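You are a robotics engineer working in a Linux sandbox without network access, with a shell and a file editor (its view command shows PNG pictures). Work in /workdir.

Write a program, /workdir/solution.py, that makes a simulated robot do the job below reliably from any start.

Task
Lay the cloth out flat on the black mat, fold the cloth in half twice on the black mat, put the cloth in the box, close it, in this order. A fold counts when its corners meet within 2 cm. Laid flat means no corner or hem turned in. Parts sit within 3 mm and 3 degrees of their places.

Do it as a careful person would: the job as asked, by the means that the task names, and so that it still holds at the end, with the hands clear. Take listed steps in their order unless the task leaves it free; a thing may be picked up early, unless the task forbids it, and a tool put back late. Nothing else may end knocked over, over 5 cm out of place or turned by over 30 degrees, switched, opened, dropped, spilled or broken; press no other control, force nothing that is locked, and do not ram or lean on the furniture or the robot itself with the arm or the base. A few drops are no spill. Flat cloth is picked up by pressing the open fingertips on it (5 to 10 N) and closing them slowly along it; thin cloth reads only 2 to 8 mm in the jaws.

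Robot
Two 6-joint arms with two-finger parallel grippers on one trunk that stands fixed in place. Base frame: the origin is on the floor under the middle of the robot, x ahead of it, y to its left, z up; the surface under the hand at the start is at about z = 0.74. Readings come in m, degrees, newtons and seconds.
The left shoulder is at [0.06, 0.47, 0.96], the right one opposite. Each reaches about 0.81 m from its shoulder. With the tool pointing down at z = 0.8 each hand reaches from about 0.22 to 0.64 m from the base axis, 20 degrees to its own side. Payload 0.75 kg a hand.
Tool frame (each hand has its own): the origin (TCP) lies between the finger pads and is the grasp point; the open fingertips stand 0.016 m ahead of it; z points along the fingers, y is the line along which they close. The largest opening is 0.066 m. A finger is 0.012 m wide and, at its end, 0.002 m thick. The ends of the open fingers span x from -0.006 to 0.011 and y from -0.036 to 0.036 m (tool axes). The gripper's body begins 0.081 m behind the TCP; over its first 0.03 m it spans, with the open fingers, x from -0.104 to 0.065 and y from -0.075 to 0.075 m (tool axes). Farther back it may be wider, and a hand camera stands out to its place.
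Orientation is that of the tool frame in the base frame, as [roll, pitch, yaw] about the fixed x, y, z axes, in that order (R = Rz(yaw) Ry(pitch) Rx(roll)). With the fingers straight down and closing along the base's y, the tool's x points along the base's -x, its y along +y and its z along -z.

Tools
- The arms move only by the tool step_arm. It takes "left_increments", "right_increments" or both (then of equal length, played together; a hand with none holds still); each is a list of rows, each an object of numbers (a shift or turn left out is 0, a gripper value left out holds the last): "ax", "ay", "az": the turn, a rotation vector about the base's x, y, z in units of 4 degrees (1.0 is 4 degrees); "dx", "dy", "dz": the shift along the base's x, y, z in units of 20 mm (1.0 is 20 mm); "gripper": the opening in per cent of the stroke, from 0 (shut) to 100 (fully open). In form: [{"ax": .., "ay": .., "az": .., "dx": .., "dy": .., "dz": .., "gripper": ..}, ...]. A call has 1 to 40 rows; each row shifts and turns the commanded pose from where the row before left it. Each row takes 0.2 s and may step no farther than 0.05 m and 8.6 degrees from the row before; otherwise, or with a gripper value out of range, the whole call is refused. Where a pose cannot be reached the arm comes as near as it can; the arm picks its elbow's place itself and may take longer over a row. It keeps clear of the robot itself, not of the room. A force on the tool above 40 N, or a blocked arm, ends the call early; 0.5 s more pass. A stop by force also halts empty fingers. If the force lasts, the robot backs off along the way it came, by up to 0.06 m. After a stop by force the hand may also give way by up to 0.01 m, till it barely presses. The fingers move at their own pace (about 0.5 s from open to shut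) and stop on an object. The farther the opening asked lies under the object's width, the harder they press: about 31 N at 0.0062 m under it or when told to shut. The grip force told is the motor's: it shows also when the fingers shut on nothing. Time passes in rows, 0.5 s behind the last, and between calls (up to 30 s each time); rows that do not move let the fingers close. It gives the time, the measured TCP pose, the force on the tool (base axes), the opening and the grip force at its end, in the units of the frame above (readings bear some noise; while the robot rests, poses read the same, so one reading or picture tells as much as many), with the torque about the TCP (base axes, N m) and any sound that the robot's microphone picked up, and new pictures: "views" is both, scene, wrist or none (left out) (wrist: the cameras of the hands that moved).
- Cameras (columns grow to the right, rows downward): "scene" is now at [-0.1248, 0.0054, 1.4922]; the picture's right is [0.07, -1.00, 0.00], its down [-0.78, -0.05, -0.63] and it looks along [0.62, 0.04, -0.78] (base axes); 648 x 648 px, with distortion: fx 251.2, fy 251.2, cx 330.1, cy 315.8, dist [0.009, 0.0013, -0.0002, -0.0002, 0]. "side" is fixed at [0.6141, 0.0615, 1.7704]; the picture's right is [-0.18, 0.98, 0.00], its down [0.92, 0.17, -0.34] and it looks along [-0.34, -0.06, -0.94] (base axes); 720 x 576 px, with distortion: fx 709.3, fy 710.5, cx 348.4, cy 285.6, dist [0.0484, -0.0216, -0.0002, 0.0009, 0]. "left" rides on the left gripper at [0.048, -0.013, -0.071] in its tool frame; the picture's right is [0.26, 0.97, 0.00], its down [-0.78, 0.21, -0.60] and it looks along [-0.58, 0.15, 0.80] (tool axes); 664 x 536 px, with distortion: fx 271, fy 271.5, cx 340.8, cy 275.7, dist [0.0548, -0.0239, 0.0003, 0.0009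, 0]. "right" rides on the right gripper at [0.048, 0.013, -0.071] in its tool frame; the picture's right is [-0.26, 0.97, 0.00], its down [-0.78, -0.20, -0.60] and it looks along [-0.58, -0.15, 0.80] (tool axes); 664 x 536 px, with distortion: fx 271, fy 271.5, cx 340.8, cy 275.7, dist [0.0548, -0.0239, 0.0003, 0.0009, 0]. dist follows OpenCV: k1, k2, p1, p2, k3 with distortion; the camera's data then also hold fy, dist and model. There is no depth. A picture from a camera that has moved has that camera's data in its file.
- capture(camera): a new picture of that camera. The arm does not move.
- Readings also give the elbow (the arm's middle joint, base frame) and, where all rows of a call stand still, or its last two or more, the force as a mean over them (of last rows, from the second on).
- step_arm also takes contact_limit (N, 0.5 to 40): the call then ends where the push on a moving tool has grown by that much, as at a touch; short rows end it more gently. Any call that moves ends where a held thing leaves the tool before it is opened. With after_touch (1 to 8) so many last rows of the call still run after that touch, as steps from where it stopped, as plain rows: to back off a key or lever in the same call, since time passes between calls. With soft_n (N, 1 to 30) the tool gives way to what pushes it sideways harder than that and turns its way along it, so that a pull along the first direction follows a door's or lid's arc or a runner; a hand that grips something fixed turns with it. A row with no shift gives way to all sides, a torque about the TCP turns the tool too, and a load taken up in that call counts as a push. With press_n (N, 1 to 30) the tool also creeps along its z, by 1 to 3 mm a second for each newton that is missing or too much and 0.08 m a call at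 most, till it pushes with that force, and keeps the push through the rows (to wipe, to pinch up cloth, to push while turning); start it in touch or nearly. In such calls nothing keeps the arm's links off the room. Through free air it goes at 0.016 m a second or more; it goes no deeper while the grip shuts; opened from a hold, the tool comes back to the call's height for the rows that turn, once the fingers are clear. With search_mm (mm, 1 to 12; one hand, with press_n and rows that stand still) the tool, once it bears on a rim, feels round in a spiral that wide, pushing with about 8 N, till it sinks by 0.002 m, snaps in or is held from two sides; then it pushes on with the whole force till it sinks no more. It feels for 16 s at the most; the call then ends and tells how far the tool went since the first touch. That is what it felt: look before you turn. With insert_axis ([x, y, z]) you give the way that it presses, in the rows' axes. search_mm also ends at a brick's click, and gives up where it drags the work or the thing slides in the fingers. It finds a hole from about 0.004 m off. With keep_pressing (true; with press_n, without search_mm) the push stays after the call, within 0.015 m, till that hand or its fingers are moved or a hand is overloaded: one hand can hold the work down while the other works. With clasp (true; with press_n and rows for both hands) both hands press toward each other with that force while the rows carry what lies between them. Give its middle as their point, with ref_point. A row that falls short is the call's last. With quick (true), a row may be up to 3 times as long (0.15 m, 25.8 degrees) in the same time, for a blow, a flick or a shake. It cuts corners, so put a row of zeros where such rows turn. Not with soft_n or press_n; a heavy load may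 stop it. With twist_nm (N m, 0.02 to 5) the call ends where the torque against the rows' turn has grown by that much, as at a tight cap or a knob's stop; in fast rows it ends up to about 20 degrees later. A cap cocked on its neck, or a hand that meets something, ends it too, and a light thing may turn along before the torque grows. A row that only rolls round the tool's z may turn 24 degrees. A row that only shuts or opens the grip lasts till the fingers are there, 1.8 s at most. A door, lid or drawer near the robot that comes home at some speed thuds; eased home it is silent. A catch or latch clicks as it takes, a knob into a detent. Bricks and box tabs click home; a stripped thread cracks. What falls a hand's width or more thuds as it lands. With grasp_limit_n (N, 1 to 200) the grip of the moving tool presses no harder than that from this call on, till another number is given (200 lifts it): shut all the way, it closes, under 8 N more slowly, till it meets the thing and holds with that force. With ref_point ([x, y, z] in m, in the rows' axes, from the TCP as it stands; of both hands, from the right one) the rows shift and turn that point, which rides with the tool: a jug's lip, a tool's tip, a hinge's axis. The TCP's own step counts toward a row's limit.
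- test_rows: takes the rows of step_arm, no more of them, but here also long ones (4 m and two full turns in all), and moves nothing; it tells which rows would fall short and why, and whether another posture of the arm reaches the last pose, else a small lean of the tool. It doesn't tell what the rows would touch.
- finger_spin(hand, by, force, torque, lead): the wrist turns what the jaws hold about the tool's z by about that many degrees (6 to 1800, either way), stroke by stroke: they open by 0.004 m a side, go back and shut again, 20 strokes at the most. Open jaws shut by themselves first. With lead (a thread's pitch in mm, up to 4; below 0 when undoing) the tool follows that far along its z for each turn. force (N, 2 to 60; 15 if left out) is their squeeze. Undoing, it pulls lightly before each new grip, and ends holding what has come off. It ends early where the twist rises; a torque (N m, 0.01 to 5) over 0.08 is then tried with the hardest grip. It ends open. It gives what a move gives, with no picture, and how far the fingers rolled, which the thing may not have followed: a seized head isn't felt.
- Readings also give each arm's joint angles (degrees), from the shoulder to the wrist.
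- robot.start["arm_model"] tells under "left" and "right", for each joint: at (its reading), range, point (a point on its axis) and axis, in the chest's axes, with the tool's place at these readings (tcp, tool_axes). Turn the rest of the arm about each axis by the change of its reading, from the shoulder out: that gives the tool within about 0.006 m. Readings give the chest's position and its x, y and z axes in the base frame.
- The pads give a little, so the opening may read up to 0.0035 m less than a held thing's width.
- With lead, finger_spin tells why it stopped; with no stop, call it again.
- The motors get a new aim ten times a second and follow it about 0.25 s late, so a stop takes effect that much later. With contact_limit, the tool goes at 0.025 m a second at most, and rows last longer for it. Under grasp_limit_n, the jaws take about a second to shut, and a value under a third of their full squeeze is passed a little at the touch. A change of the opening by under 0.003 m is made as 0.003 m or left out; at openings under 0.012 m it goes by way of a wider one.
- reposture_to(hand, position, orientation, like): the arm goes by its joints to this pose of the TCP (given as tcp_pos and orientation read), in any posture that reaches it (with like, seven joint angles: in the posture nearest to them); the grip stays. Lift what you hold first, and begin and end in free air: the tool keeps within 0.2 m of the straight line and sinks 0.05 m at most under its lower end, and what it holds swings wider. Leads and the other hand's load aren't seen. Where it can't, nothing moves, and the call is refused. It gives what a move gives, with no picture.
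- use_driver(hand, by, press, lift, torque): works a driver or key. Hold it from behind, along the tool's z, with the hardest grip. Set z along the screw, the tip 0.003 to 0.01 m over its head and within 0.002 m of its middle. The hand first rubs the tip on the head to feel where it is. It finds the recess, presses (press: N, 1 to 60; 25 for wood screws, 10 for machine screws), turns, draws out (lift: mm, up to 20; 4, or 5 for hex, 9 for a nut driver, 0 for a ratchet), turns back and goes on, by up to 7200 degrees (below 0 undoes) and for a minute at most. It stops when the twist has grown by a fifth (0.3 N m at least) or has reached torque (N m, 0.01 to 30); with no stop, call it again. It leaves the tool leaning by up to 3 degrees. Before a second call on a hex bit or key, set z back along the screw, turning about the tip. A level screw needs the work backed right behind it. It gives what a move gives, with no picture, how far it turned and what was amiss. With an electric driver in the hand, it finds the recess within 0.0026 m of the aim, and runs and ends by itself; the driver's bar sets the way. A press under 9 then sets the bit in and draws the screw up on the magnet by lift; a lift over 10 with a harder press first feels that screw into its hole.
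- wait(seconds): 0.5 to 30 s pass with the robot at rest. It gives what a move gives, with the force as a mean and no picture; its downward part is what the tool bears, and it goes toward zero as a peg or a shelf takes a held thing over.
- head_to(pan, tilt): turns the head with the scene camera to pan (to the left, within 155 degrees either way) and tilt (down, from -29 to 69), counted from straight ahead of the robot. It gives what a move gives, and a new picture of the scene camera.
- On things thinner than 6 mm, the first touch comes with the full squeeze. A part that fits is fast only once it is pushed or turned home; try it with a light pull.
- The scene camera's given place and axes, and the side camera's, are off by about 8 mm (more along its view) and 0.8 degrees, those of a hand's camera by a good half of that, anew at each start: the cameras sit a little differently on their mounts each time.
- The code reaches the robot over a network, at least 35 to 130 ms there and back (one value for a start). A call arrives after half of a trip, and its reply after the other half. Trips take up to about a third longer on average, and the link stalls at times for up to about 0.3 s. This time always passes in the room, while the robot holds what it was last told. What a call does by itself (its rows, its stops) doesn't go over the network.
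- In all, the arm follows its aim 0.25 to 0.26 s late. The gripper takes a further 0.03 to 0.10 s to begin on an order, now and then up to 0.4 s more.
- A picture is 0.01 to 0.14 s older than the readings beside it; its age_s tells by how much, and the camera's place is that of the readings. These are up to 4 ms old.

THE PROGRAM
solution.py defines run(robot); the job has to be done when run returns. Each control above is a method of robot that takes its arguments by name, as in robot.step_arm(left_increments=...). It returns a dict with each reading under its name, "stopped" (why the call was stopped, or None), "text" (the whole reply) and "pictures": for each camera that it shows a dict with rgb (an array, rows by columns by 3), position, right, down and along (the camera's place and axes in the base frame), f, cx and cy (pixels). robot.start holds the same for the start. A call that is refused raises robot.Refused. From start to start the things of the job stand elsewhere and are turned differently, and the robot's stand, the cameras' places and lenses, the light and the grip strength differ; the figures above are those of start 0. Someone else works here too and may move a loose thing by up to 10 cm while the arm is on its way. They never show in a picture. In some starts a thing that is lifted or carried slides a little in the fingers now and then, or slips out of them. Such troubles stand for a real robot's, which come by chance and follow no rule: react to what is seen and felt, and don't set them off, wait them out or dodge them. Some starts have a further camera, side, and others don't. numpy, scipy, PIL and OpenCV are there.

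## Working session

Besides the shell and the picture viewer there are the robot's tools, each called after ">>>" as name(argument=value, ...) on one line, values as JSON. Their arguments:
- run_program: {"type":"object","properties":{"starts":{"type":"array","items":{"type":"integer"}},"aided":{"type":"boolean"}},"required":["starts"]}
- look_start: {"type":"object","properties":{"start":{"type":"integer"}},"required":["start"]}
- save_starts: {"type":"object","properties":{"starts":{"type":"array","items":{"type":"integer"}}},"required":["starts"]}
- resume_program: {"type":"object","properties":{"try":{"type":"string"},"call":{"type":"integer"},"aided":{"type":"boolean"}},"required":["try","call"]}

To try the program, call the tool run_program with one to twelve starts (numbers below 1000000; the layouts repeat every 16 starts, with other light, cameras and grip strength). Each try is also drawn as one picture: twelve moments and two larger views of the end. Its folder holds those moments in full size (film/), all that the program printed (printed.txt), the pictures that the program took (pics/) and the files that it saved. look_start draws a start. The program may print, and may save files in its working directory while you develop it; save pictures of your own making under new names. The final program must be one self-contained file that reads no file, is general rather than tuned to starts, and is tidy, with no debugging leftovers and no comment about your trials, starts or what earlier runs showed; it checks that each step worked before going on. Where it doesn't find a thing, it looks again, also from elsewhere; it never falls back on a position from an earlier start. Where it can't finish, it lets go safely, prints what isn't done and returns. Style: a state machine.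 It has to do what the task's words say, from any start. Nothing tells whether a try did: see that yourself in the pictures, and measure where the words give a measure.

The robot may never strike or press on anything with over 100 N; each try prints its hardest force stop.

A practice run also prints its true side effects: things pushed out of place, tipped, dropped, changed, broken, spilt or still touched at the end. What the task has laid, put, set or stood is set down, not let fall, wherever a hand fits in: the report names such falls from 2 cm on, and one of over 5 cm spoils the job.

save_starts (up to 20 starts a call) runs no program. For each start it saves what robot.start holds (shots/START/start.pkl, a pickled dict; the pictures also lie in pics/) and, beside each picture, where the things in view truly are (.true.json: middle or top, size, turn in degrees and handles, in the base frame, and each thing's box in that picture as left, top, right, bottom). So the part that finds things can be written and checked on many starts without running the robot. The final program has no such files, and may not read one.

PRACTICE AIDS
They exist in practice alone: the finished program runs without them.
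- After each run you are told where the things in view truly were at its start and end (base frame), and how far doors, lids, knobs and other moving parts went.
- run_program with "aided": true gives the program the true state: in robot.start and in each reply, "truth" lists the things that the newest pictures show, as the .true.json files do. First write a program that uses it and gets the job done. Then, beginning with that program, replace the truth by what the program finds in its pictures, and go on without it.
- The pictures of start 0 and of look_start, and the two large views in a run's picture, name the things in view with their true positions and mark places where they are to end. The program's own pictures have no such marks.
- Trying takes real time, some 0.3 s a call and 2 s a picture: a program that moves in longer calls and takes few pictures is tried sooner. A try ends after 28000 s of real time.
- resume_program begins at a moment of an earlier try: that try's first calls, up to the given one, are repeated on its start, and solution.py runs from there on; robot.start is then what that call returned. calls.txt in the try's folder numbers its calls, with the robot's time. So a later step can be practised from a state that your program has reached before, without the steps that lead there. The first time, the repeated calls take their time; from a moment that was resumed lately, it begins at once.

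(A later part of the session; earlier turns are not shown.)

```bash
cd /workdir; cat src/i_job.py src/z_run.py; cat dev/common.py dev/devhdr.py dev/base.py; cat dev/e45.py
```

```text
# ---------------------------------------------------------------- the job

class Job:
    """The state machine. Each state looks at what there is, does one step if need be, and names the next state."""
    LID_ASIDE, BOX_ASIDE = np.array([0.36, -0.47]), np.array([0.41, 0.39])
    HAND_OVER = np.array([0.305, -0.06])      # where both hands reach the lid
    STEPS = ("lay the cloth out flat", "fold it once", "fold it a second time", "put it in the box", "close the box")
    STATES = {                # state: steps done when it begins, visits allowed, state after trouble
        "survey": (0, 3, "survey"),
        "clear": (0, 16, "clear"),
        "spread": (0, 40, "spread"),
        "fold_once": (1, 8, "spread"),
        "check_strip": (1, 14, "check_strip"),
        "fold_twice": (2, 8, "check_packet"),
        "check_packet": (2, 16, "check_packet"),
        "stow": (3, 6, "check_stowed"),
        "check_stowed": (3, 10, "check_stowed"),
        "return_box": (4, 6, "return_box"),
        "fetch_lid": (4, 14, "fetch_lid"),
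        "close": (4, 6, "check_closed"),
        "check_closed": (4, 9, "check_closed"),
    }

    def __init__(self, robot):
        self.rig = Rig(robot)
        self.room = Room(self.rig)
        self.eyes = Eyes(self.rig, self.room)
        self.hands = Hands(self.rig, self.room)
        self.mover = Mover(self.rig, self.room, self.eyes)
        self.spreader = Spreader(self.rig, self.room, self.eyes, self.hands)
        self.folder = Folder(self.rig, self.room, self.hands)
        self.visits = dict.fromkeys(self.STATES, 0)
        self.home = None          # where the box stood before it was slid aside
        self.outline = self.square = None
        self.herded = False

    def run(self, state="survey"):
        while state != "done":
            done, allowed, fallback = self.STATES[state]
            self.visits[state] += 1
            JOB.enter(self, state)  #dev
            if self.visits[state] > allowed:
                self.make_safe()
                print("Gave up at '%s'. Not done: %s." % (state, ", ".join(self.STEPS[done:])))
                return
            try:
                state = getattr(self, state)()
            except (Trouble, self.rig.robot.Refused) as trouble:
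                print("Trouble at '%s': %s" % (state, trouble))
                log('TROUBLE', state, trouble)  #dev
                self.make_safe()
                state = fallback
        self.rig.park()
        print("The cloth lies folded in the box, and the box is closed.")

    def make_safe(self):
        """Sets down what the hands hold, lets go and takes them out of the way."""
        def attempt(action, *arguments):
            try:
                action(*arguments)
            except (Trouble, self.rig.robot.Refused):
                return False
            return True

        for arm in self.rig.arms.values():
            arm.rebase()
        holding = [side for side in SIDES if self.hands.holds(side)]
        if holding:
            attempt(self.hands.set_down, holding)
        for side in SIDES:
            if side in holding or self.hands.tip(side)[2] < TABLE + 0.12:
                attempt(self.hands.let_go, [side])
        for side in SIDES:
            if not attempt(self.rig.park, [side]):
                attempt(self.rig.unlock, side)

    def look(self):
        self.outline = self.eyes.cloth()
        self.square = Square(self.outline)
        return self.square

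    def in_the_way(self):
        """The lid or the box if it stands where the cloth is to be spread, else None."""
        places = self.room.places
        if square(places["lid"], BOX_HALF)[:, 1].max() > -0.30:
            return "lid"
        return "box" if square(places["box"], BOX_HALF)[:, 1].min() < 0.225 else None

    def patience(self, state, after):
        """Limits are set well inside the task's, and widen towards them once a state has been visited so often."""
        return min(1.5, 1.0 + 0.5 * max(0, self.visits[state] - after) / (2 * after))

    def survey(self):
        self.eyes.survey()
        return "clear"

    def clear(self):
        self.eyes.glance()
        thing = self.in_the_way()
        if thing == "lid":
            self.mover.move_lid("right", [np.r_[self.LID_ASIDE, 90.0 * k] for k in range(4)])
        elif thing == "box":
            stood = self.mover.slide_box(self.BOX_ASIDE)
            self.home = stood if self.home is None else self.home
        return "clear" if thing else "spread"

    def spread(self):
        square = self.look()
        log('UNEVEN %.2f' % square.unevenness()); square.share > 0.85 and corner_report(self.outline, square, 'laid')  #dev
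        if self.in_the_way():
            return "clear"
        if square.unevenness() < self.patience("spread", 7):
            return "fold_once"
        if self.room.floor_gaps(self.outline.middle, without=("lid",))[0] < 0.0:
            return "check_stowed"
        self.spreader.step(self.outline)
        return "spread"

    def fold_once(self):
        self.folder.once(self.square)
        return "check_strip"

    def check_strip(self):
        square = self.look()
        log('STRIP %.0f' % (1000 * square.strip_error()))  #dev
        if square.strip_error() < 0.016 * self.patience("fold_once", 1):
            return "fold_twice"
        self.spreader.held = list(square.corners[2:])
        return "spread"

    def fold_twice(self):
        self.herded = False
        self.folder.twice(self.outline, self.square)
        return "check_packet"

    def check_packet(self):
        square = self.look()
        error = square.packet_error()
        log('PACKET %.0f' % (1000 * error))  #dev
        if error < 0.02 or self.herded and error < 0.03:
            return "stow"
        if error < 0.04 and not self.herded:
            self.herded = True
            self.folder.herd(square)
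            return "check_packet"
        self.spreader.held = []
        return "check_strip" if square.share > 0.45 else "spread"

    def stow(self):
        self.eyes.find("box", "left")
        return "check_stowed" if self.folder.stow(self.square) else "check_packet"

    def check_stowed(self):
        self.eyes.glance()
        spots, over_rim = self.eyes.contents()
        log('CONTENTS', len(spots) * 9e-6, over_rim)  #dev
        if len(spots) < 50:
            return "check_packet"
        if over_rim < 0.0002 and self.visits["stow"]:
            return "return_box"
        self.folder.retrieve(spots)
        return "check_stowed"

    def return_box(self):
        self.eyes.glance()
        if self.home is None or norm(self.room.places["box"][:2] - self.home[:2]) < 0.036:
            return "fetch_lid"
        self.mover.slide_box(self.home[:2], short=0.022)
        return "return_box"

    def fetch_lid(self):
        self.eyes.glance()
        lid = self.room.places["lid"]
        if norm(lid[:2] - self.rig.arms["left"].shoulder[:2]) < norm(self.HAND_OVER - self.rig.arms["left"].shoulder[:2]) + 0.015:
            return "close"
        self.mover.move_lid("right", self.hand_over_places())
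        return "fetch_lid"

    def hand_over_places(self):
        return [np.r_[self.HAND_OVER, yaw] for yaw in (90.0, -90.0)]

    def close(self):
        self.mover.close_box()
        return "check_closed"

    def check_closed(self):
        if not self.eyes.lid_on_box():
            return "fetch_lid"
        lid, box = self.eyes.find("lid", "left", TABLE + SEAT), self.room.places["box"]
        proud = self.eyes.excess["lid"] - self.eyes.excess["box"]
        log('CLOSED?', (lid - box) * [1000, 1000, 1], proud * 1000, JOB.get('box lid'), JOB.get('cloth box'))  #dev
        if proud < 0.003 and norm(lid[:2] - box[:2]) < 0.008 and abs(wrap(lid[2] - box[2], 90.0)) < 3.0:
            return "done"
        self.mover.move_lid("left", self.hand_over_places(), TABLE + SEAT)
        return "check_closed"


def run(robot):
    Job(robot).run()

def save_state(rig, room, tag='state', extra=None):
    arms = {}
    for s, a in rig.arms.items():
        d = dict(a.__dict__); d['lens'] = {k: v for k, v in a.lens.items() if k != 'rgb'}; arms[s] = d
    pickle.dump(dict(arms=arms, scene=rig.scene_error, places=room.places, extra=extra, t=rig.reply['time']), open(tag + '.pkl', 'wb'))
    log('SAVED', tag, 'time', rig.reply['time'])

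def load_state(robot):
    import base64
    global WHICH
    WHICH = min(STATES, key=lambda k: abs(STATES[k][0] - robot.start['time'])); log('STATE', WHICH, robot.start['time'])
    st = pickle.loads(base64.b64decode(STATES[WHICH][1]))
    rig = Rig.__new__(Rig); rig.robot = robot; rig.arms = {}; rig.scene_error = st['scene']; rig.stopped = ''
    for s, d in st['arms'].items():
        a = Arm.__new__(Arm); a.__dict__.update(d); rig.arms[s] = a
    rig.take(robot.wait(seconds=0.5))
    for a in rig.arms.values(): a.rebase()
    room = Room(rig); room.places = st['places']
    return rig, room, st['extra']

def topview(view, centre, half=0.06, px=400, z=0.742):
    g = np.stack(np.meshgrid(np.linspace(half, -half, px), np.linspace(half, -half, px), indexing='ij'), -1).reshape(-1, 2) + np.asarray(centre)[:2]
    v, seen = sample(view, view.rgb, np.c_[g, np.full(len(g), z)])
    return (v * seen[:, None]).reshape(px, px, 3)[..., ::-1].astype(np.uint8).copy()

SHOTS = []
def shot(im, text=''):
    im = im.copy(); cv2.putText(im, text, (4, 18), 0, 0.6, (0, 0, 255), 2); SHOTS.append(im); cv2.imwrite('shot%02d.png' % len(SHOTS), im)
def mosaic(views,c,half=0.21,px=420,z=0.743):
    g=np.stack(np.meshgrid(np.linspace(half,-half,px),np.linspace(half,-half,px),indexing='ij'),-1).reshape(-1,2)+c
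    P=np.c_[g,np.full(len(g),z)]; best=np.full(len(g),1e9); out=np.zeros((len(g),3))
    for v in views:
        im=balanced(v); val,seen=sample(v,im,P); gain=2.9/np.median(im[yellowness(v)>0.3][:,0]) if (yellowness(v)>0.3).sum()>50 else 1
        cost=np.linalg.norm(P[:,:2]-v.C[:2],axis=1)+(5 if v.name=='scene' else 0); cost[~seen]=1e9
        k=cost<best; out[k]=val[k]*gain; best[k]=cost[k]
    return np.clip(out*72,0,255).reshape(px,px,3)[...,::-1].astype(np.uint8).copy(), lambda p:(int((half-(p[1]-c[1]))/(2*half)*px),int((half-(p[0]-c[0]))/(2*half)*px))

class Lab:
    def __init__(s, rig, room):
        s.rig, s.room = rig, room; s.n = 0; s.t = None; s.oc = np.zeros((4, 3)); s.text = ''
        s.aided = 'truth' in rig.robot.start
    def get(s, name):
        if not s.aided: return None
        for cam in ('side', 'scene'):
            try: t = thing(s.rig.robot.capture(camera=cam), name)
            except s.rig.robot.Refused: continue
            if t: return t
    def truth(s, text=''):
        t = s.t = s.get('cloth')
        if not t: return
        s.oc = oc = np.array(t['own_corners'])
        log('TRUTH', text, 't=%.0f' % s.rig.reply['time'], 'open', t['lies_open'], 'top', t['top_z'], 'sides', [round(1000 * norm(oc[i] - oc[i - 1])) for i in range(4)], 'max', round(1000 * max(norm(a - b) for a in oc for b in oc)), t['own_corners'])
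        return oc
    def dump(s, views, tag='snap', **more):
        s.n += 1
        pickle.dump(dict(views=[{k: v for k, v in w.__dict__.items() if k not in ('relative', 'yellow')} for w in views], truth=s.t, places=s.room.places, text=s.text, **more), open('%s%02d.pkl' % (tag, s.n), 'wb'))
    def record(s, o):
        s.truth('look %d %s' % (s.n + 1, s.text)); s.dump(o.views)
        lo, hi = o.points.min(0), o.points.max(0)
        im, s.px = mosaic(o.views, (lo + hi) / 2, max(0.14, (hi - lo).max() / 2 + 0.03), 480)
        if s.t:
            for i, p in enumerate(s.oc): cv2.circle(im, s.px(p), 2, (0, 0, 255), -1); cv2.putText(im, str(i), (s.px(p)[0] + 4 + 9 * (i % 2), s.px(p)[1] + 12 * (i // 2)), 0, 0.45, (255, 255, 255), 1)
        shot(im, '%d %s %.2f' % (s.n, s.text, s.t['lies_open'] if s.t else -1)); s.last = len(SHOTS)
    def mark(s, points, colour=(0, 255, 0)):
        im = SHOTS[s.last - 1]
        for p in points: cv2.circle(im, s.px(p), 9, colour, 2)
        cv2.imwrite('shot%02d.png' % s.last, im)
    def label(s, p):
        d = np.linalg.norm(s.oc[:, :2] - p, axis=1); return 'c%d/%dmm' % (d.argmin(), 1000 * d.min())
    def chosen(s, tips, grips):
        log('CHOSEN', [(k, s.label(t.point), round(t.doubt, 1)) for k, t in tips.items()], [(round(g.closing), round(lean_of(g.pose)), round(g.cost)) for g in grips]); s.mark([t.point for t in tips.values()])
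    def hung(s, span):
        log('SPAN', round(span, 3), [s.rig.arms[k].opening for k in SIDES])
    def side_shot(s, text):
        shot(s.rig.look('scene').rgb[130:430, 190:490, ::-1].repeat(2, 0).repeat(2, 1), text)
    def close_up(s, side, text):
        a = s.rig.arms[side]; v = s.rig.look(side); u = v.project(tip_of((a.p, a.R)))[0].astype(int)
        shot(cv2.resize(v.rgb[u[1] - 150:u[1] + 150, u[0] - 150:u[0] + 150, ::-1], None, fx=1.6, fy=1.6), text)

def _tips(s, text, routes):
    s.truth(text + ' ' + str({k: tip_of(s.rig.arms[k].pose_at(s.rig.arms[k].q)).round(4).tolist() for k in routes}))
    for k in routes: s.close_up(k, text)
Lab.tips = _tips
def _wide(s, side, text):
    v = s.rig.look(side); shot(v.rgb[100:400, 190:490, ::-1][::-1, ::-1].repeat(2, 0).repeat(2, 1), text)
def _box_shot(s, views):
    s.text = 'box'; s.truth('box'); s.dump(views); shot(mosaic(views, s.room.places['box'][:2], 0.16, 480, 0.75)[0], 'box')
def _enter(s, job, state):
    s.text = state; log('== %s %d t=%.0f' % (state, job.visits[state], s.rig.reply['time']))
    if state in ('fold_once', 'fold_twice', 'stow', 'return_box') or state == 'spread' and job.visits[state] == 1:
        save_state(s.rig, s.room, '%s%d' % (state, job.visits[state]), dict(home=job.home, held=job.spreader.held))
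    if s.rig.reply['time'] > s.limit and state == 'spread': raise SystemExit
Lab.wide, Lab.box_shot, Lab.enter, Lab.limit = _wide, _box_shot, _enter, 1e9
def corner_report(o, sq, text):
    if not JOB.t: return
    rows = []
    for k in range(4):
        i = int(np.linalg.norm(JOB.oc[:, :2] - sq.corners[k], axis=1).argmin()); d = sq.corners[k] - JOB.oc[i, :2]
        rows.append('k%d=c%d in%.0f lat%.0f z%.0f b%.0f' % (k, i, 1000 * d @ sq.outward[k], 1000 * d @ across(sq.outward[k]), 1000 * (JOB.oc[i, 2] - TABLE), 1000 * sq.blunt[k]))
    log('CORNERS', text, ' | '.join(rows))
    ims = [mosaic(o.views, p - u * 0.025, 0.05, 240)[0] for p, u in zip(sq.corners, sq.outward)]
    shot(np.vstack([np.hstack([ims[3], ims[2]]), np.hstack([ims[0], ims[1]])]), text)

import pickle, builtins, time as _time
np.set_printoptions(precision=4, suppress=True, linewidth=170)
LOG = open("log.txt", "w")
def log(*a): builtins.print(*a, file=LOG, flush=True)
def thing(r, n):
    t = [t for t in r.get('truth', []) if t['name'] == n]
    return t[0] if t else None
import sys
TRACE = open("trace.txt", "w")
def trace_call(rig, rows):
    f = sys._getframe(2); names = []
    while f and f.f_code.co_name != 'run' and len(names) < 6: names.append(f.f_code.co_name); f = f.f_back
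    builtins.print('%.1f' % rig.reply['time'], len(next(iter(rows.values()))), '<'.join(names), *['%s %s o%.4f f%s' % (k[0], tip_of((a.p, a.R)).round(3), a.opening, a.force.round()) for k, a in rig.arms.items() if k + '_increments' in rows], rig.stopped or '', file=TRACE, flush=True)
def setup(robot, resume=False):
    global JOB, rig, room, L, E, H, S, M, F, EXTRA
    if resume: rig, room, EXTRA = load_state(robot)
    else: rig = Rig(robot); room = Room(rig)
    JOB = L = Lab(rig, room)
    E = Eyes(rig, room); H = Hands(rig, room); S = Spreader(rig, room, E, H); M = Mover(rig, room, E); F = Folder(rig, room, H)

def clear():
    for _ in range(5):
        if square(room.places['lid'], BOX_HALF)[:, 1].max() < -0.30: break
        M.move_lid('right', [np.array([0.36, -0.47, 90.0 * k]) for k in range(4)]); rig.park(); E.watch(rig.look('scene'))
    for _ in range(4):
        if square(room.places['box'], BOX_HALF)[:, 1].min() > 0.225: break
        M.slide_box(np.array([0.41, 0.39])); rig.park(); E.watch(rig.look('scene'))
    log('CLEARED', room.places, L.get('box lid'), L.get('cloth box'))

import traceback
def guard(f, *a):
    try: return f(*a)
    except Trouble as e:
        log('TROUBLE', f.__name__, e); H.let_go(SIDES)

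def look(text):
    L.text = text; o = E.cloth(); sq = Square(o); return o, sq

def spread4(text):
    oc = L.oc; k = np.argsort(oc[:, 2]); m = oc[:, :2].mean(0)
    log('RESULT', text, 'max %.0f' % (1000 * max(norm(a - b) for a in oc for b in oc)), ' '.join('c%d(%.0f,%.0f,%.0f)' % (i, *(1000 * (oc[i, :2] - m)), 1000 * (oc[i, 2] - TABLE)) for i in range(4)), 'top', L.t and L.t['top_z'], 'open', L.t and L.t['lies_open'])
def run(robot):
    rig = Rig(robot); D = []; rnd = np.random.default_rng(1)
    cmd = {s: a.forward(a.q) for s, a in rig.arms.items()}
    def move(goals):
        n = max(1, math.ceil(max(max(norm(goals[s][0] - cmd[s][0]) / 0.03, norm(turn_vector(goals[s][1] @ cmd[s][1].T)) / 7) for s in goals)))
        rows = {}
        for s, (p, R) in goals.items():
            d, w = (p - cmd[s][0]) / n / 0.02, turn_vector(R @ cmd[s][1].T) / n / 4
            rows[s + '_increments'] = [dict(zip(("dx", "dy", "dz", "ax", "ay", "az"), map(float, np.r_[d, w])))] * n + [{}]
            cmd[s] = (p, R)
        r = robot.step_arm(**rows); rig.take(r)
        D.append({s: dict(aim=a.inverse(*cmd[s]), q=a.q.copy(), f=r[s + '_wrist_force'], t=r[s + '_wrist_torque'], n=n) for s, a in rig.arms.items()})
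        if r['stopped']: log(r['stopped'])
        return r
    for pl, pr in (((0.29, -0.02, 0.88), (0.30, -0.40, 0.92)), ((0.42, 0.16, 0.88), (0.42, -0.17, 0.88)), ((0.30, 0.40, 0.92), (0.44, -0.02, 0.88))):
        base = {'left': (np.array(pl), hand_axes(90, 15)), 'right': (np.array(pr), hand_axes(90, 6))}
        for s in ('right', 'left') if pl[1] < 0 else ('left', 'right'): r = move({s: base[s]})
        for k in range(30):
            goals = {}
            for s, a in rig.arms.items():
                q0 = a.inverse(*base[s]); q = a.inverse(*cmd[s])
                dq = rnd.normal(0, 1, 6) * [0.4, 1.0, 0.8, 0.4, 0.5, 0.4] + (q0 - q) * 0.25
                if k % 5 in (1, 2): dq = 0.5 * (q - D[-2][s]['aim'])
                goals[s] = a.forward(q + dq)
            r = move(goals)
    log(r['text'])
    pickle.dump((D, {s: (a.shoulder, a.upper, a.fore, a.hand) for s, a in rig.arms.items()}), open('fr.pkl', 'wb'))
```

```bash
cd /workdir; cat src/e_sight.py src/d_room.py
```

```text
# ---------------------------------------------------------------- the cloth in pictures

def yellowness(view):
    """Above zero on the cloth, below zero elsewhere."""
    if not hasattr(view, "yellow"):
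        red, green, blue = cv2.GaussianBlur(balanced(view), (0, 0), 0.7).transpose(2, 0, 1)
        strength = red - blue - 0.25 * red - 0.28
        hue = 8.0 * (green - blue - 0.6 * (red - blue))
        view.yellow = np.clip(np.minimum(strength, hue), -0.5, 0.5)
    return view.yellow


class Outline:
    """The cloth's outline on the mat: what every view that sees a spot takes for cloth."""
    CELL = 0.002
    ORIGIN = np.array([0.14, -0.64])
    SHAPE = (360, 630)

    def __init__(self, views, height=0.002):
        cells = np.indices(self.SHAPE).reshape(2, -1).T
        points = np.c_[self.ORIGIN + cells * self.CELL, np.full(len(cells), TABLE + height)]
        score = np.full(len(cells), np.inf)
        for view in views:
            values, seen = sample(view, yellowness(view), points)
            score = np.where(seen, np.minimum(score, values), score)
        self.views = views
        self.seen = np.isfinite(score).reshape(self.SHAPE)
        mask = ndimage.binary_closing(self.seen & (score.reshape(self.SHAPE) > 0), iterations=1)
        labels, count = ndimage.label(mask)
        self.mask = ndimage.binary_fill_holes(labels == 1 + np.argmax(np.bincount(labels.ravel(), minlength=2)[1:]))
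        self.area = float(self.mask.sum()) * self.CELL ** 2
        self.points = self.ORIGIN + np.argwhere(self.mask) * self.CELL
        self.middle = self.points.mean(0) if self.area else None
        self.rim = self.trace_rim() if self.area else None

    def cells(self, points):
        return tuple(np.clip(np.round((points - self.ORIGIN) / self.CELL).astype(int), 0, np.array(self.SHAPE) - 1).T)

    def seen_at(self, points):
        return self.seen[self.cells(points)]

    def covers(self, points):
        return self.mask[self.cells(points)]

    def trace_rim(self):
        """The outline as points one cell apart, counter-clockwise."""
        rim = max(cv2.findContours(self.mask.astype(np.uint8), cv2.RETR_EXTERNAL, cv2.CHAIN_APPROX_NONE)[0], key=len)
        rim = ndimage.gaussian_filter1d(self.ORIGIN + rim[:, 0, ::-1] * self.CELL, 1.0, axis=0, mode="wrap")
        closed = np.vstack([rim, rim[:1]])
        way = np.r_[0, np.cumsum(np.linalg.norm(np.diff(closed, axis=0), axis=1))]
        steps = np.arange(0, max(way[-1], self.CELL), self.CELL)
        rim = np.c_[np.interp(steps, way, closed[:, 0]), np.interp(steps, way, closed[:, 1])]
        return rim if (rim[:, 0] * np.roll(rim[:, 1], -1) - rim[:, 1] * np.roll(rim[:, 0], -1)).sum() > 0 else rim[::-1]

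    def angles(self, span):
        """The inner angle at each rim point between the points `span` before and behind it."""
        k = round(span / self.CELL)
        ahead, back = np.roll(self.rim, -k, axis=0) - self.rim, np.roll(self.rim, k, axis=0) - self.rim
        start = np.degrees(np.arctan2(ahead[:, 1], ahead[:, 0]))
        angle = (np.degrees(np.arctan2(back[:, 1], back[:, 0])) - start) % 360
        return angle, start + angle / 2

    def tips(self):
        """Places where the outline sticks out, each with how little it looks like a free corner."""
        (fine, _), (middle, inward), (wide, _) = self.angles(0.010), self.angles(0.026), self.angles(0.046)
        sharp = 0.6 * fine + 0.4 * middle
        found = []
        for i in np.flatnonzero((sharp == ndimage.minimum_filter1d(sharp, 25, mode="wrap")) & (middle < 150)):
            bow = 0.0
            for way in (1, -1):
                side = self.rim[(i + way * np.arange(2, 24)) % len(self.rim)]
                bow += np.abs((side - side[0]) @ across(unit(side[-1] - side[0]))).max()
            doubt = abs(middle[i] - 88) / 25 + abs(wide[i] - 85) / 30 + max(0.0, fine[i] - 105) / 15 + bow / 0.008
            found.append(Tip(i, self.rim[i], -direction(inward[i]), doubt))
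        return sorted(found, key=lambda tip: tip.doubt)

    def corners(self):
        """Where the lines of the four edges meet: near left, near right, far right, far left."""
        corners = cv2.boxPoints(cv2.minAreaRect(self.points.astype(np.float32))).astype(float)
        for reach in (0.03, 0.012, 0.006):
            lines = []
            for a, b in zip(corners, np.roll(corners, -1, axis=0)):
                u = unit(b - a)
                share = (self.rim - a) @ u / max(norm(b - a), 1e-6)
                edge = self.rim[(np.abs(share - 0.5) < 0.35) & (np.abs((self.rim - a) @ across(u)) < reach)]
                line = cv2.fitLine(edge.astype(np.float32), cv2.DIST_HUBER, 0.002, 1e-4, 1e-4).ravel() if len(edge) > 5 else np.r_[u, a]
                lines.append(line.astype(float) if abs(line[:2] @ u) > 0.9 else np.r_[u, a])
            corners = np.array([a[2:] + a[:2] * np.linalg.lstsq(np.c_[a[:2], -b[:2]], b[2:] - a[2:], rcond=None)[0][0]
                                for a, b in zip(np.roll(lines, 1, axis=0), lines)])
        if across(corners[1] - corners[0]) @ (corners[2] - corners[1]) < 0:
            corners = corners[::-1]
        return np.roll(corners, -int(np.argmin((corners + np.roll(corners, -1, axis=0))[:, 0])), axis=0)


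class Square:
    """An outline measured as a four-sided shape."""

    def __init__(self, outline):
        self.corners = corners = outline.corners()
        self.middle = corners.mean(0)
        self.sides = np.linalg.norm(np.roll(corners, -1, axis=0) - corners, axis=1)         # near, right, far, left
        self.outward = np.array([unit(unit(c - a) + unit(c - b)) for a, c, b in zip(np.roll(corners, 1, axis=0), corners, np.roll(corners, -1, axis=0))])
        self.skew = abs(norm(corners[0] - corners[2]) - norm(corners[1] - corners[3]))
        self.share = outline.area / CLOTH ** 2
        self.blunt = np.array([np.linalg.norm(outline.rim - corner, axis=1).min() for corner in corners])
        ring = corners.astype(np.float32)
        inner = outline.rim[np.linalg.norm(outline.rim[:, None] - corners, axis=2).min(1) > 0.05]
        self.ragged = max((abs(cv2.pointPolygonTest(ring, tuple(map(float, point)), True)) for point in inner[::2]), default=1.0)
        log('SQUARE', (self.sides * 1000).round(), 'skew %.0f share %.3f ragged %.0f' % (self.skew * 1000, self.share, self.ragged * 1000), 'blunt', (self.blunt * 1000).round())  #dev

    def unevenness(self):
        """Up to 1 for a cloth that lies flat, with no corner or hem turned in."""
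        return max((1.005 - self.share) / 0.035, (CLOTH - self.sides.min()) / 0.013, self.skew / 0.016,
                   self.ragged / 0.012, self.blunt.max() / 0.015)

    def strip_error(self):
        """By how much the corners miss each other if this is the cloth folded once, its hems near."""
        if not 0.45 < self.share < 0.56 or self.sides[0] < 0.29:
            return math.inf
        return math.hypot(max(0.0, self.sides[0] - CLOTH), 2 * max(0.0, self.sides[1::2].max() - CLOTH / 2 - 0.003))

    def packet_error(self):
        """The same for the cloth folded twice."""
        if not 0.21 < self.share < 0.31:
            return math.inf
        return 2 * math.hypot(*(max(0.0, self.sides[k::2].max() - CLOTH / 2 - 0.002) for k in (0, 1)))


class Tip:
    """A place where the outline sticks out."""

    def __init__(self, index, point, outward, doubt):
        self.index, self.point, self.outward, self.doubt = index, point, outward, doubt


# ---------------------------------------------------------------- looking round

class Eyes:
    """Takes the cameras to where they see a thing, and keeps the room's places up to date."""
    HEAD = (0.0, 45.0)

    def __init__(self, rig, room):
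        self.rig, self.room = rig, room
        self.excess = {}          # how much higher than expected box and lid seemed when they were last found

    def viewpoint(self, side, target, distance, roll=0.0, least=0, beyond=-1.0):
        """The most upright free pose that shows the target from at least `beyond` to the hand's own side."""
        for lean in range(least, 70, 4):
            pose = self.rig.viewpoint(side, target, distance, lean, roll)
            if self.rig.arms[side].margin(*pose) > 2.0 and self.room.clearance(*pose) > 0.02 and pose[0][1] * SIGN[side] > beyond:
                return pose
        return None

    def views_from(self, poses):
        poses = {side: pose for side, pose in poses.items() if pose}
        if poses:
            self.rig.swing(poses, rest=2)
        return [self.rig.look(side) for side in poses]

    def turn_head(self, pan, tilt):
        self.rig.take(self.rig.robot.head_to(pan=pan, tilt=tilt))

    def lookouts(self):
        """Views of the whole table: from the head first, then from elsewhere."""
        self.rig.park(opening=0.0)
        yield self.rig.look("scene")
        for pan in (25.0, -25.0):
            self.turn_head(pan, self.HEAD[1] + 8.0)
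            view = self.rig.look("scene")
            self.turn_head(*self.HEAD)
            yield view
        for y in (0.35, 0.12):
            yield from self.views_from({side: self.viewpoint(side, at_height((0.48, y * SIGN[side]), TABLE), 0.45, beyond=0.12) for side in SIDES})

    def search(self, kind, foot=TABLE):
        """Rough place of the lid or the box."""
        for view in self.lookouts():
            place = search_block(view, kind, foot)
            if place is not None:
                place, agreeing = fit_place([view], kind, place, (8, 4) if view.q is None else (30, 12, 5), foot)
                if agreeing:
                    return place
        raise Trouble("the %s is nowhere to be seen" % kind)

    def survey(self):
        """Finds box and lid, and calibrates arms and cameras on their outlines."""
        rig = self.rig
        self.turn_head(*self.HEAD)
        for _ in range(3):
            places = {kind: self.search(kind) for kind in NEAREST_HAND}
            targets = {side: at_height(places[kind], TABLE + 0.02) for kind, side in NEAREST_HAND.items()}
            kinds = {side: kind for kind, side in NEAREST_HAND.items()}
            scene = rig.look("scene")
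            sightings = [(kind, scene) for kind in places]
            for distance, lean, roll in ((0.42, 35, 0), (0.34, 20, 65), (0.30, -8, 40), (0.36, 5, -20), (0.33, 20, -70), (0.27, 10, 0)):
                poses = {side: self.viewpoint(side, targets[side], distance, roll * SIGN[side], lean) for side in SIDES}
                sightings += [(kinds[view.name], view) for view in self.views_from(poses)]
            for side in SIDES:
                rig.park()
                for distance, roll in ((0.36, 0), (0.32, 50), (0.32, -50)):
                    pose = self.viewpoint(side, targets[OTHER[side]], distance, roll)
                    sightings += [(kinds[OTHER[side]], view) for view in self.views_from({side: pose})]
            rig.park()
            places, agrees = calibrate(rig, sightings, places)
            log('SURVEY', places, np.array(agrees) * 1)  #dev
            own = [[agree for (kind, view), agree in zip(sightings, agrees) if view.name == side and kind == kinds[side]] for side in SIDES]
            if all(agrees[:2]) and all(len(flags) >= 4 and sum(flags) >= len(flags) - 1 for flags in own):
                self.room.places = places
                return
        raise Trouble("the cameras do not agree on box and lid")

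    def find(self, kind, side, foot=TABLE):
        """Place of the lid (with its handle's heading) or the box, as this hand's camera sees it."""
        place = self.room.places[kind]
        for attempt in range(4):
            if attempt:
                place = self.search(kind, foot)
            self.rig.park([OTHER[side]])
            views = []
            for distance, roll in ((0.33, 40.0), (0.30, -30.0)):
                views += self.views_from({side: self.viewpoint(side, at_height(place, foot + 0.02), distance, roll + 10.0 * attempt)})
            if not views:
                continue
            place, agreeing = fit_place(views, kind, place, (16, 7, 4), foot)
            log('FIND', kind, side, place, agreeing)  #dev
            if agreeing >= 38 * len(views):
                if kind == "lid":
                    place[2] = handle_heading(views, place, foot)
                self.room.places[kind] = place
                self.excess[kind] = fit_height(views, kind, place, foot)
                log('  HEIGHT', kind, round(1000 * self.excess[kind], 1))  #dev
                return place
        raise Trouble("the %s cannot be made out" % kind)

    def watch(self, view):
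        """Notices in a view of the head where box or lid have been moved."""
        for kind, place in self.room.places.items():
            if view.q is None and fit_place([view], kind, place, (4,))[1] < 25:
                found = search_block(view, kind)
                log('WATCH', kind, place, found)  #dev
                if found is not None:
                    found, agreeing = fit_place([view], kind, found, (8, 4))
                    self.room.places[kind] = found if agreeing >= 20 else place

    def glance(self):
        """Takes the hands out of the way and brings the places of box and lid up to date."""
        self.watch(next(self.lookouts()))

    def lid_on_box(self):
        """Whether the head sees the lid on top of the box, seated or not."""
        view, box = next(self.lookouts()), self.room.places["box"]
        place = search_block(view, "lid", TABLE + SEAT)
        if place is None or norm(place[:2] - box[:2]) > 0.09:
            return False
        self.room.places["lid"] = fit_place([view], "lid", place, (8, 4), TABLE + SEAT)[0]
        return True

    def contents(self):
        """The spots (x, y) of the box's floor that cloth covers, and how much cloth shows at or beyond its rim (square metres)."""
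        box, cell = self.room.places["box"], 0.003
        self.rig.park(["right"])
        views = []
        for roll in (40.0, -40.0):
            views += self.views_from({"left": self.viewpoint("left", at_height(box, TABLE + 0.03), 0.42, roll)})
        if not views:
            raise Trouble("the box cannot be looked into")
        grid = np.mgrid[-0.2:0.2:cell, -0.2:0.2:cell].reshape(2, -1).T
        points, radius = box[:2] + grid @ rot_z(box[2])[:2, :2].T, np.abs(grid).max(1)

        def shown(z):
            samples = [sample(view, yellowness(view), np.c_[points, np.full(len(points), z)]) for view in views]
            return np.any([seen & (values > 0.05) for values, seen in samples], axis=0)

        JOB.box_shot(views)  #dev
        return points[shown(TABLE + 0.008) & (radius < BOX_HALF)], cell ** 2 * (shown(TABLE + BOX_HEIGHT) & (radius > BOX_HALF - 0.007)).sum()

    def cloth(self, height=0.002):
        """The cloth's outline, from two to four views of the hands' cameras."""
        for view in self.lookouts():
            rough = Outline([view], 0.01)
            if rough.area > 0.004:
                self.watch(view)
                break
        else:
            raise Trouble("the cloth is nowhere to be seen")
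        low, high = rough.points.min(0), rough.points.max(0)
        middle, reach = (low + high) / 2, max(0.04, (high[0] - low[0]) / 2 - 0.07)
        views = []
        for ahead in (-reach - 0.02, reach - 0.02) if norm(high - low) > 0.26 or rough.area < 0.02 else (-0.05,):
            poses = {}
            for side in SIDES:
                target = at_height(middle + [ahead, 0.03 * SIGN[side]], TABLE)
                roll = 0.8 * heading(target - self.rig.arms[side].shoulder)
                poses[side] = self.viewpoint(side, target, 0.42, roll, beyond=middle[1] * SIGN[side] + 0.11)
            views += self.views_from(poses)
        outline = Outline(views, height)
        if (outline.seen_at(rough.points)).mean() < 0.99:
            outline = Outline(views + [view], height)
        if outline.area < 0.003:
            raise Trouble("the cloth cannot be made out")
        JOB.record(outline)  #dev
        return outline

# ---------------------------------------------------------------- room for the hands

def hand_outline():
    """Points on the gripper's rail, motor, camera and wrist, in the tool frame."""
    parts = (((-0.030, 0.028), np.linspace(-0.076, 0.076, 9), (-0.066, -0.105)),
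             (np.linspace(-0.108, -0.03, 5), (-0.026, 0.026), (-0.092, -0.14)),
             ((0.035, 0.064), (-0.026, 0.0, 0.026), (-0.060,)),
             ((-0.035, 0.035), (-0.035, 0.035), (-0.16, -0.22)))
    return np.array([(x, y, z) for xs, ys, zs in parts for x in xs for y in ys for z in zs])


class Room:
    """What stands round the cloth, and hand poses that keep clear of it."""
    HAND = hand_outline()
    FIXTURES = (((-0.33, 0.0, 0.0), (0.5, 2.0), 0.835),      # the robot's own stand
                ((1.32, 0.0, 0.0), (0.5, 2.0), 2.0),         # the wall behind the table
                ((0.5, 1.10, 0.0), (2.0, 0.5), 2.0),         # the wall at its left
                ((0.85, 0.55, 0.0), (0.21, 0.22), 0.89))     # what is stored in their corner

    def __init__(self, rig):
        self.rig = rig
        self.places = {}

    def obstacles(self, without=()):
        solids = list(self.FIXTURES)
        if "box" in self.places and "box" not in without:
            solids.append((self.places["box"], (BOX_HALF, BOX_HALF), TABLE + BOX_HEIGHT))
        if "lid" in self.places and "lid" not in without:
            solids.append((self.places["lid"], (BOX_HALF, BOX_HALF), TABLE + LID_PLATE[1]))
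            solids.append((self.places["lid"], (0.03, 0.009), TABLE + LID_HEIGHT))
        return solids

    def gaps(self, points, without=()):
        """Distance of each point from the nearest obstacle; below zero inside it."""
        gaps = []
        for place, half, top in self.obstacles(without):
            u = direction(place[2])
            d = points[:, :2] - np.asarray(place[:2])
            out = np.c_[np.abs(d @ u) - half[0], np.abs(d @ across(u)) - half[1], points[:, 2] - top]
            gaps.append(np.linalg.norm(np.maximum(out, 0), axis=1) + np.minimum(out.max(1), 0))
        return np.min(gaps, axis=0)

    def floor_gaps(self, points, without=()):
        """The same for points (x, y) on the mat."""
        points = np.asarray(points, float).reshape(-1, 2)
        return self.gaps(np.c_[points, np.full(len(points), TABLE - 1.0)], without)

    def clearance(self, p, R, opening=0.0, without=()):
        body = p + self.HAND @ R.T
        fingers = p + np.vstack([finger_points(opening, 1), finger_points(opening, -1)]) @ R.T
        return min(self.gaps(np.vstack([body, fingers]), without).min(), body[:, 2].min() - TABLE)

    def grips(self, side, point, closing, opening, leeway=0, height=TABLE, without=()):
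        """Ways to set both fingertips down round this point, the easiest first.

        They close along the heading `closing`, give or take `leeway` degrees.
        """
        arm, found = self.rig.arms[side], []
        ahead = self.natural(side, point, None)
        for off in range(-leeway, leeway + 1, 15):
            for flip in (0.0, 180.0):
                line = ahead + wrap(closing + off + flip - ahead)
                for lean in range(-42, 43, 6):
                    tip = at_height(point, height + 0.007 * abs(math.sin(math.radians(lean))))
                    pose = with_tip(tip, hand_axes(line, lean))
                    if min(arm.margin(*raised(pose, rise)) for rise in (0.0, 0.06)) > 2.5 and self.clearance(*pose, opening, without) > 0.006:
                        found.append(Grip(side, pose, line, opening, abs(lean) + 0.6 * abs(off) + abs(line - ahead) / 15))
        return sorted(found, key=lambda grip: grip.cost)

    def together(self, lefts, rights, gap):
        """The easiest two of these grips that leave room for each other, or None."""
        if not (lefts and rights):
            return None
        lefts, rights = lefts[:40], rights[:40]
        spaces = self.rig.spaces([grip.pose for grip in lefts], [grip.pose for grip in rights])
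        costs = np.where(spaces > gap, np.hypot.outer([grip.cost for grip in lefts], [grip.cost for grip in rights]), np.inf)
        a, b = np.unravel_index(costs.argmin(), costs.shape)
        return [lefts[a], rights[b]] if np.isfinite(costs[a, b]) else None

    def strain(self, poses, without=()):
        """By how many degrees and millimetres these poses come too near to each limit."""
        arms, broken = self.rig.arms, []
        for side, pose in poses.items():
            broken += arms[side].strain(*pose) + [1000 * (0.009 - self.clearance(*pose, without=without))]
        left, right = ([poses.get(side, (arms[side].p, arms[side].R))] for side in SIDES)
        return np.maximum(broken + [1000 * (0.014 - self.rig.spaces(left, right)[0, 0])], 0.0)

    def bend(self, wanted, last, without=()):
        """Poses with the fingertips where they are wanted, turned no more than reach and room demand."""
        def poses(x):
            return {side: with_tip(tip_of(wanted[side]), turn(w) @ last[side][1]) for side, w in zip(wanted, x.reshape(-1, 3))}

        def errors(x):
            trial = poses(x)
            turns = [turn_vector(trial[side][1] @ wanted[side][1].T) for side in wanted]
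            return np.r_[np.ravel(turns), 0.7 * x, 20.0 * self.strain(trial, without)]

        x = np.ravel([turn_vector(wanted[side][1] @ last[side][1].T) for side in wanted])
        if np.abs(x).max() > 15.0 or self.strain(wanted, without).any():
            x = least_squares(errors, np.zeros(len(x)), x_scale=10.0, ftol=1e-3, max_nfev=25).x
        if self.strain(poses(x), without).max() > 3.0:
            raise Trouble("the hands have no room or reach")
        return poses(x)

    def above(self, poses):
        """Free poses a hand's width over these."""
        return self.bend({side: raised(pose, 0.105) for side, pose in poses.items()}, poses)

    def natural(self, side, point, closing):
        """Of the two headings along a closing line, the one that turns the wrist less."""
        ahead = heading(np.asarray(point)[:2] - self.rig.arms[side].shoulder[:2]) + 90.0
        return ahead if closing is None else ahead + wrap(closing - ahead, 180.0)


def lean_of(pose):
    return math.degrees(math.acos(min(1.0, -pose[1][2, 2])))


def raised(pose, height):
    return pose[0] + UP * height, pose[1]


def moved(pose, shift):
    return pose[0] + at_height(shift, 0.0), pose[1]


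def tip_of(pose):
    return pose[0] + pose[1] @ [0.002, 0.0, TIP]


def with_tip(tip, R):
    return tip - R @ [0.002, 0.0, TIP], R


class Grip:
    """Where and how one hand sets its open fingers down."""

    def __init__(self, side, pose, closing, opening, cost):
        self.side, self.pose, self.closing, self.opening, self.cost = side, pose, closing, opening, cost
```

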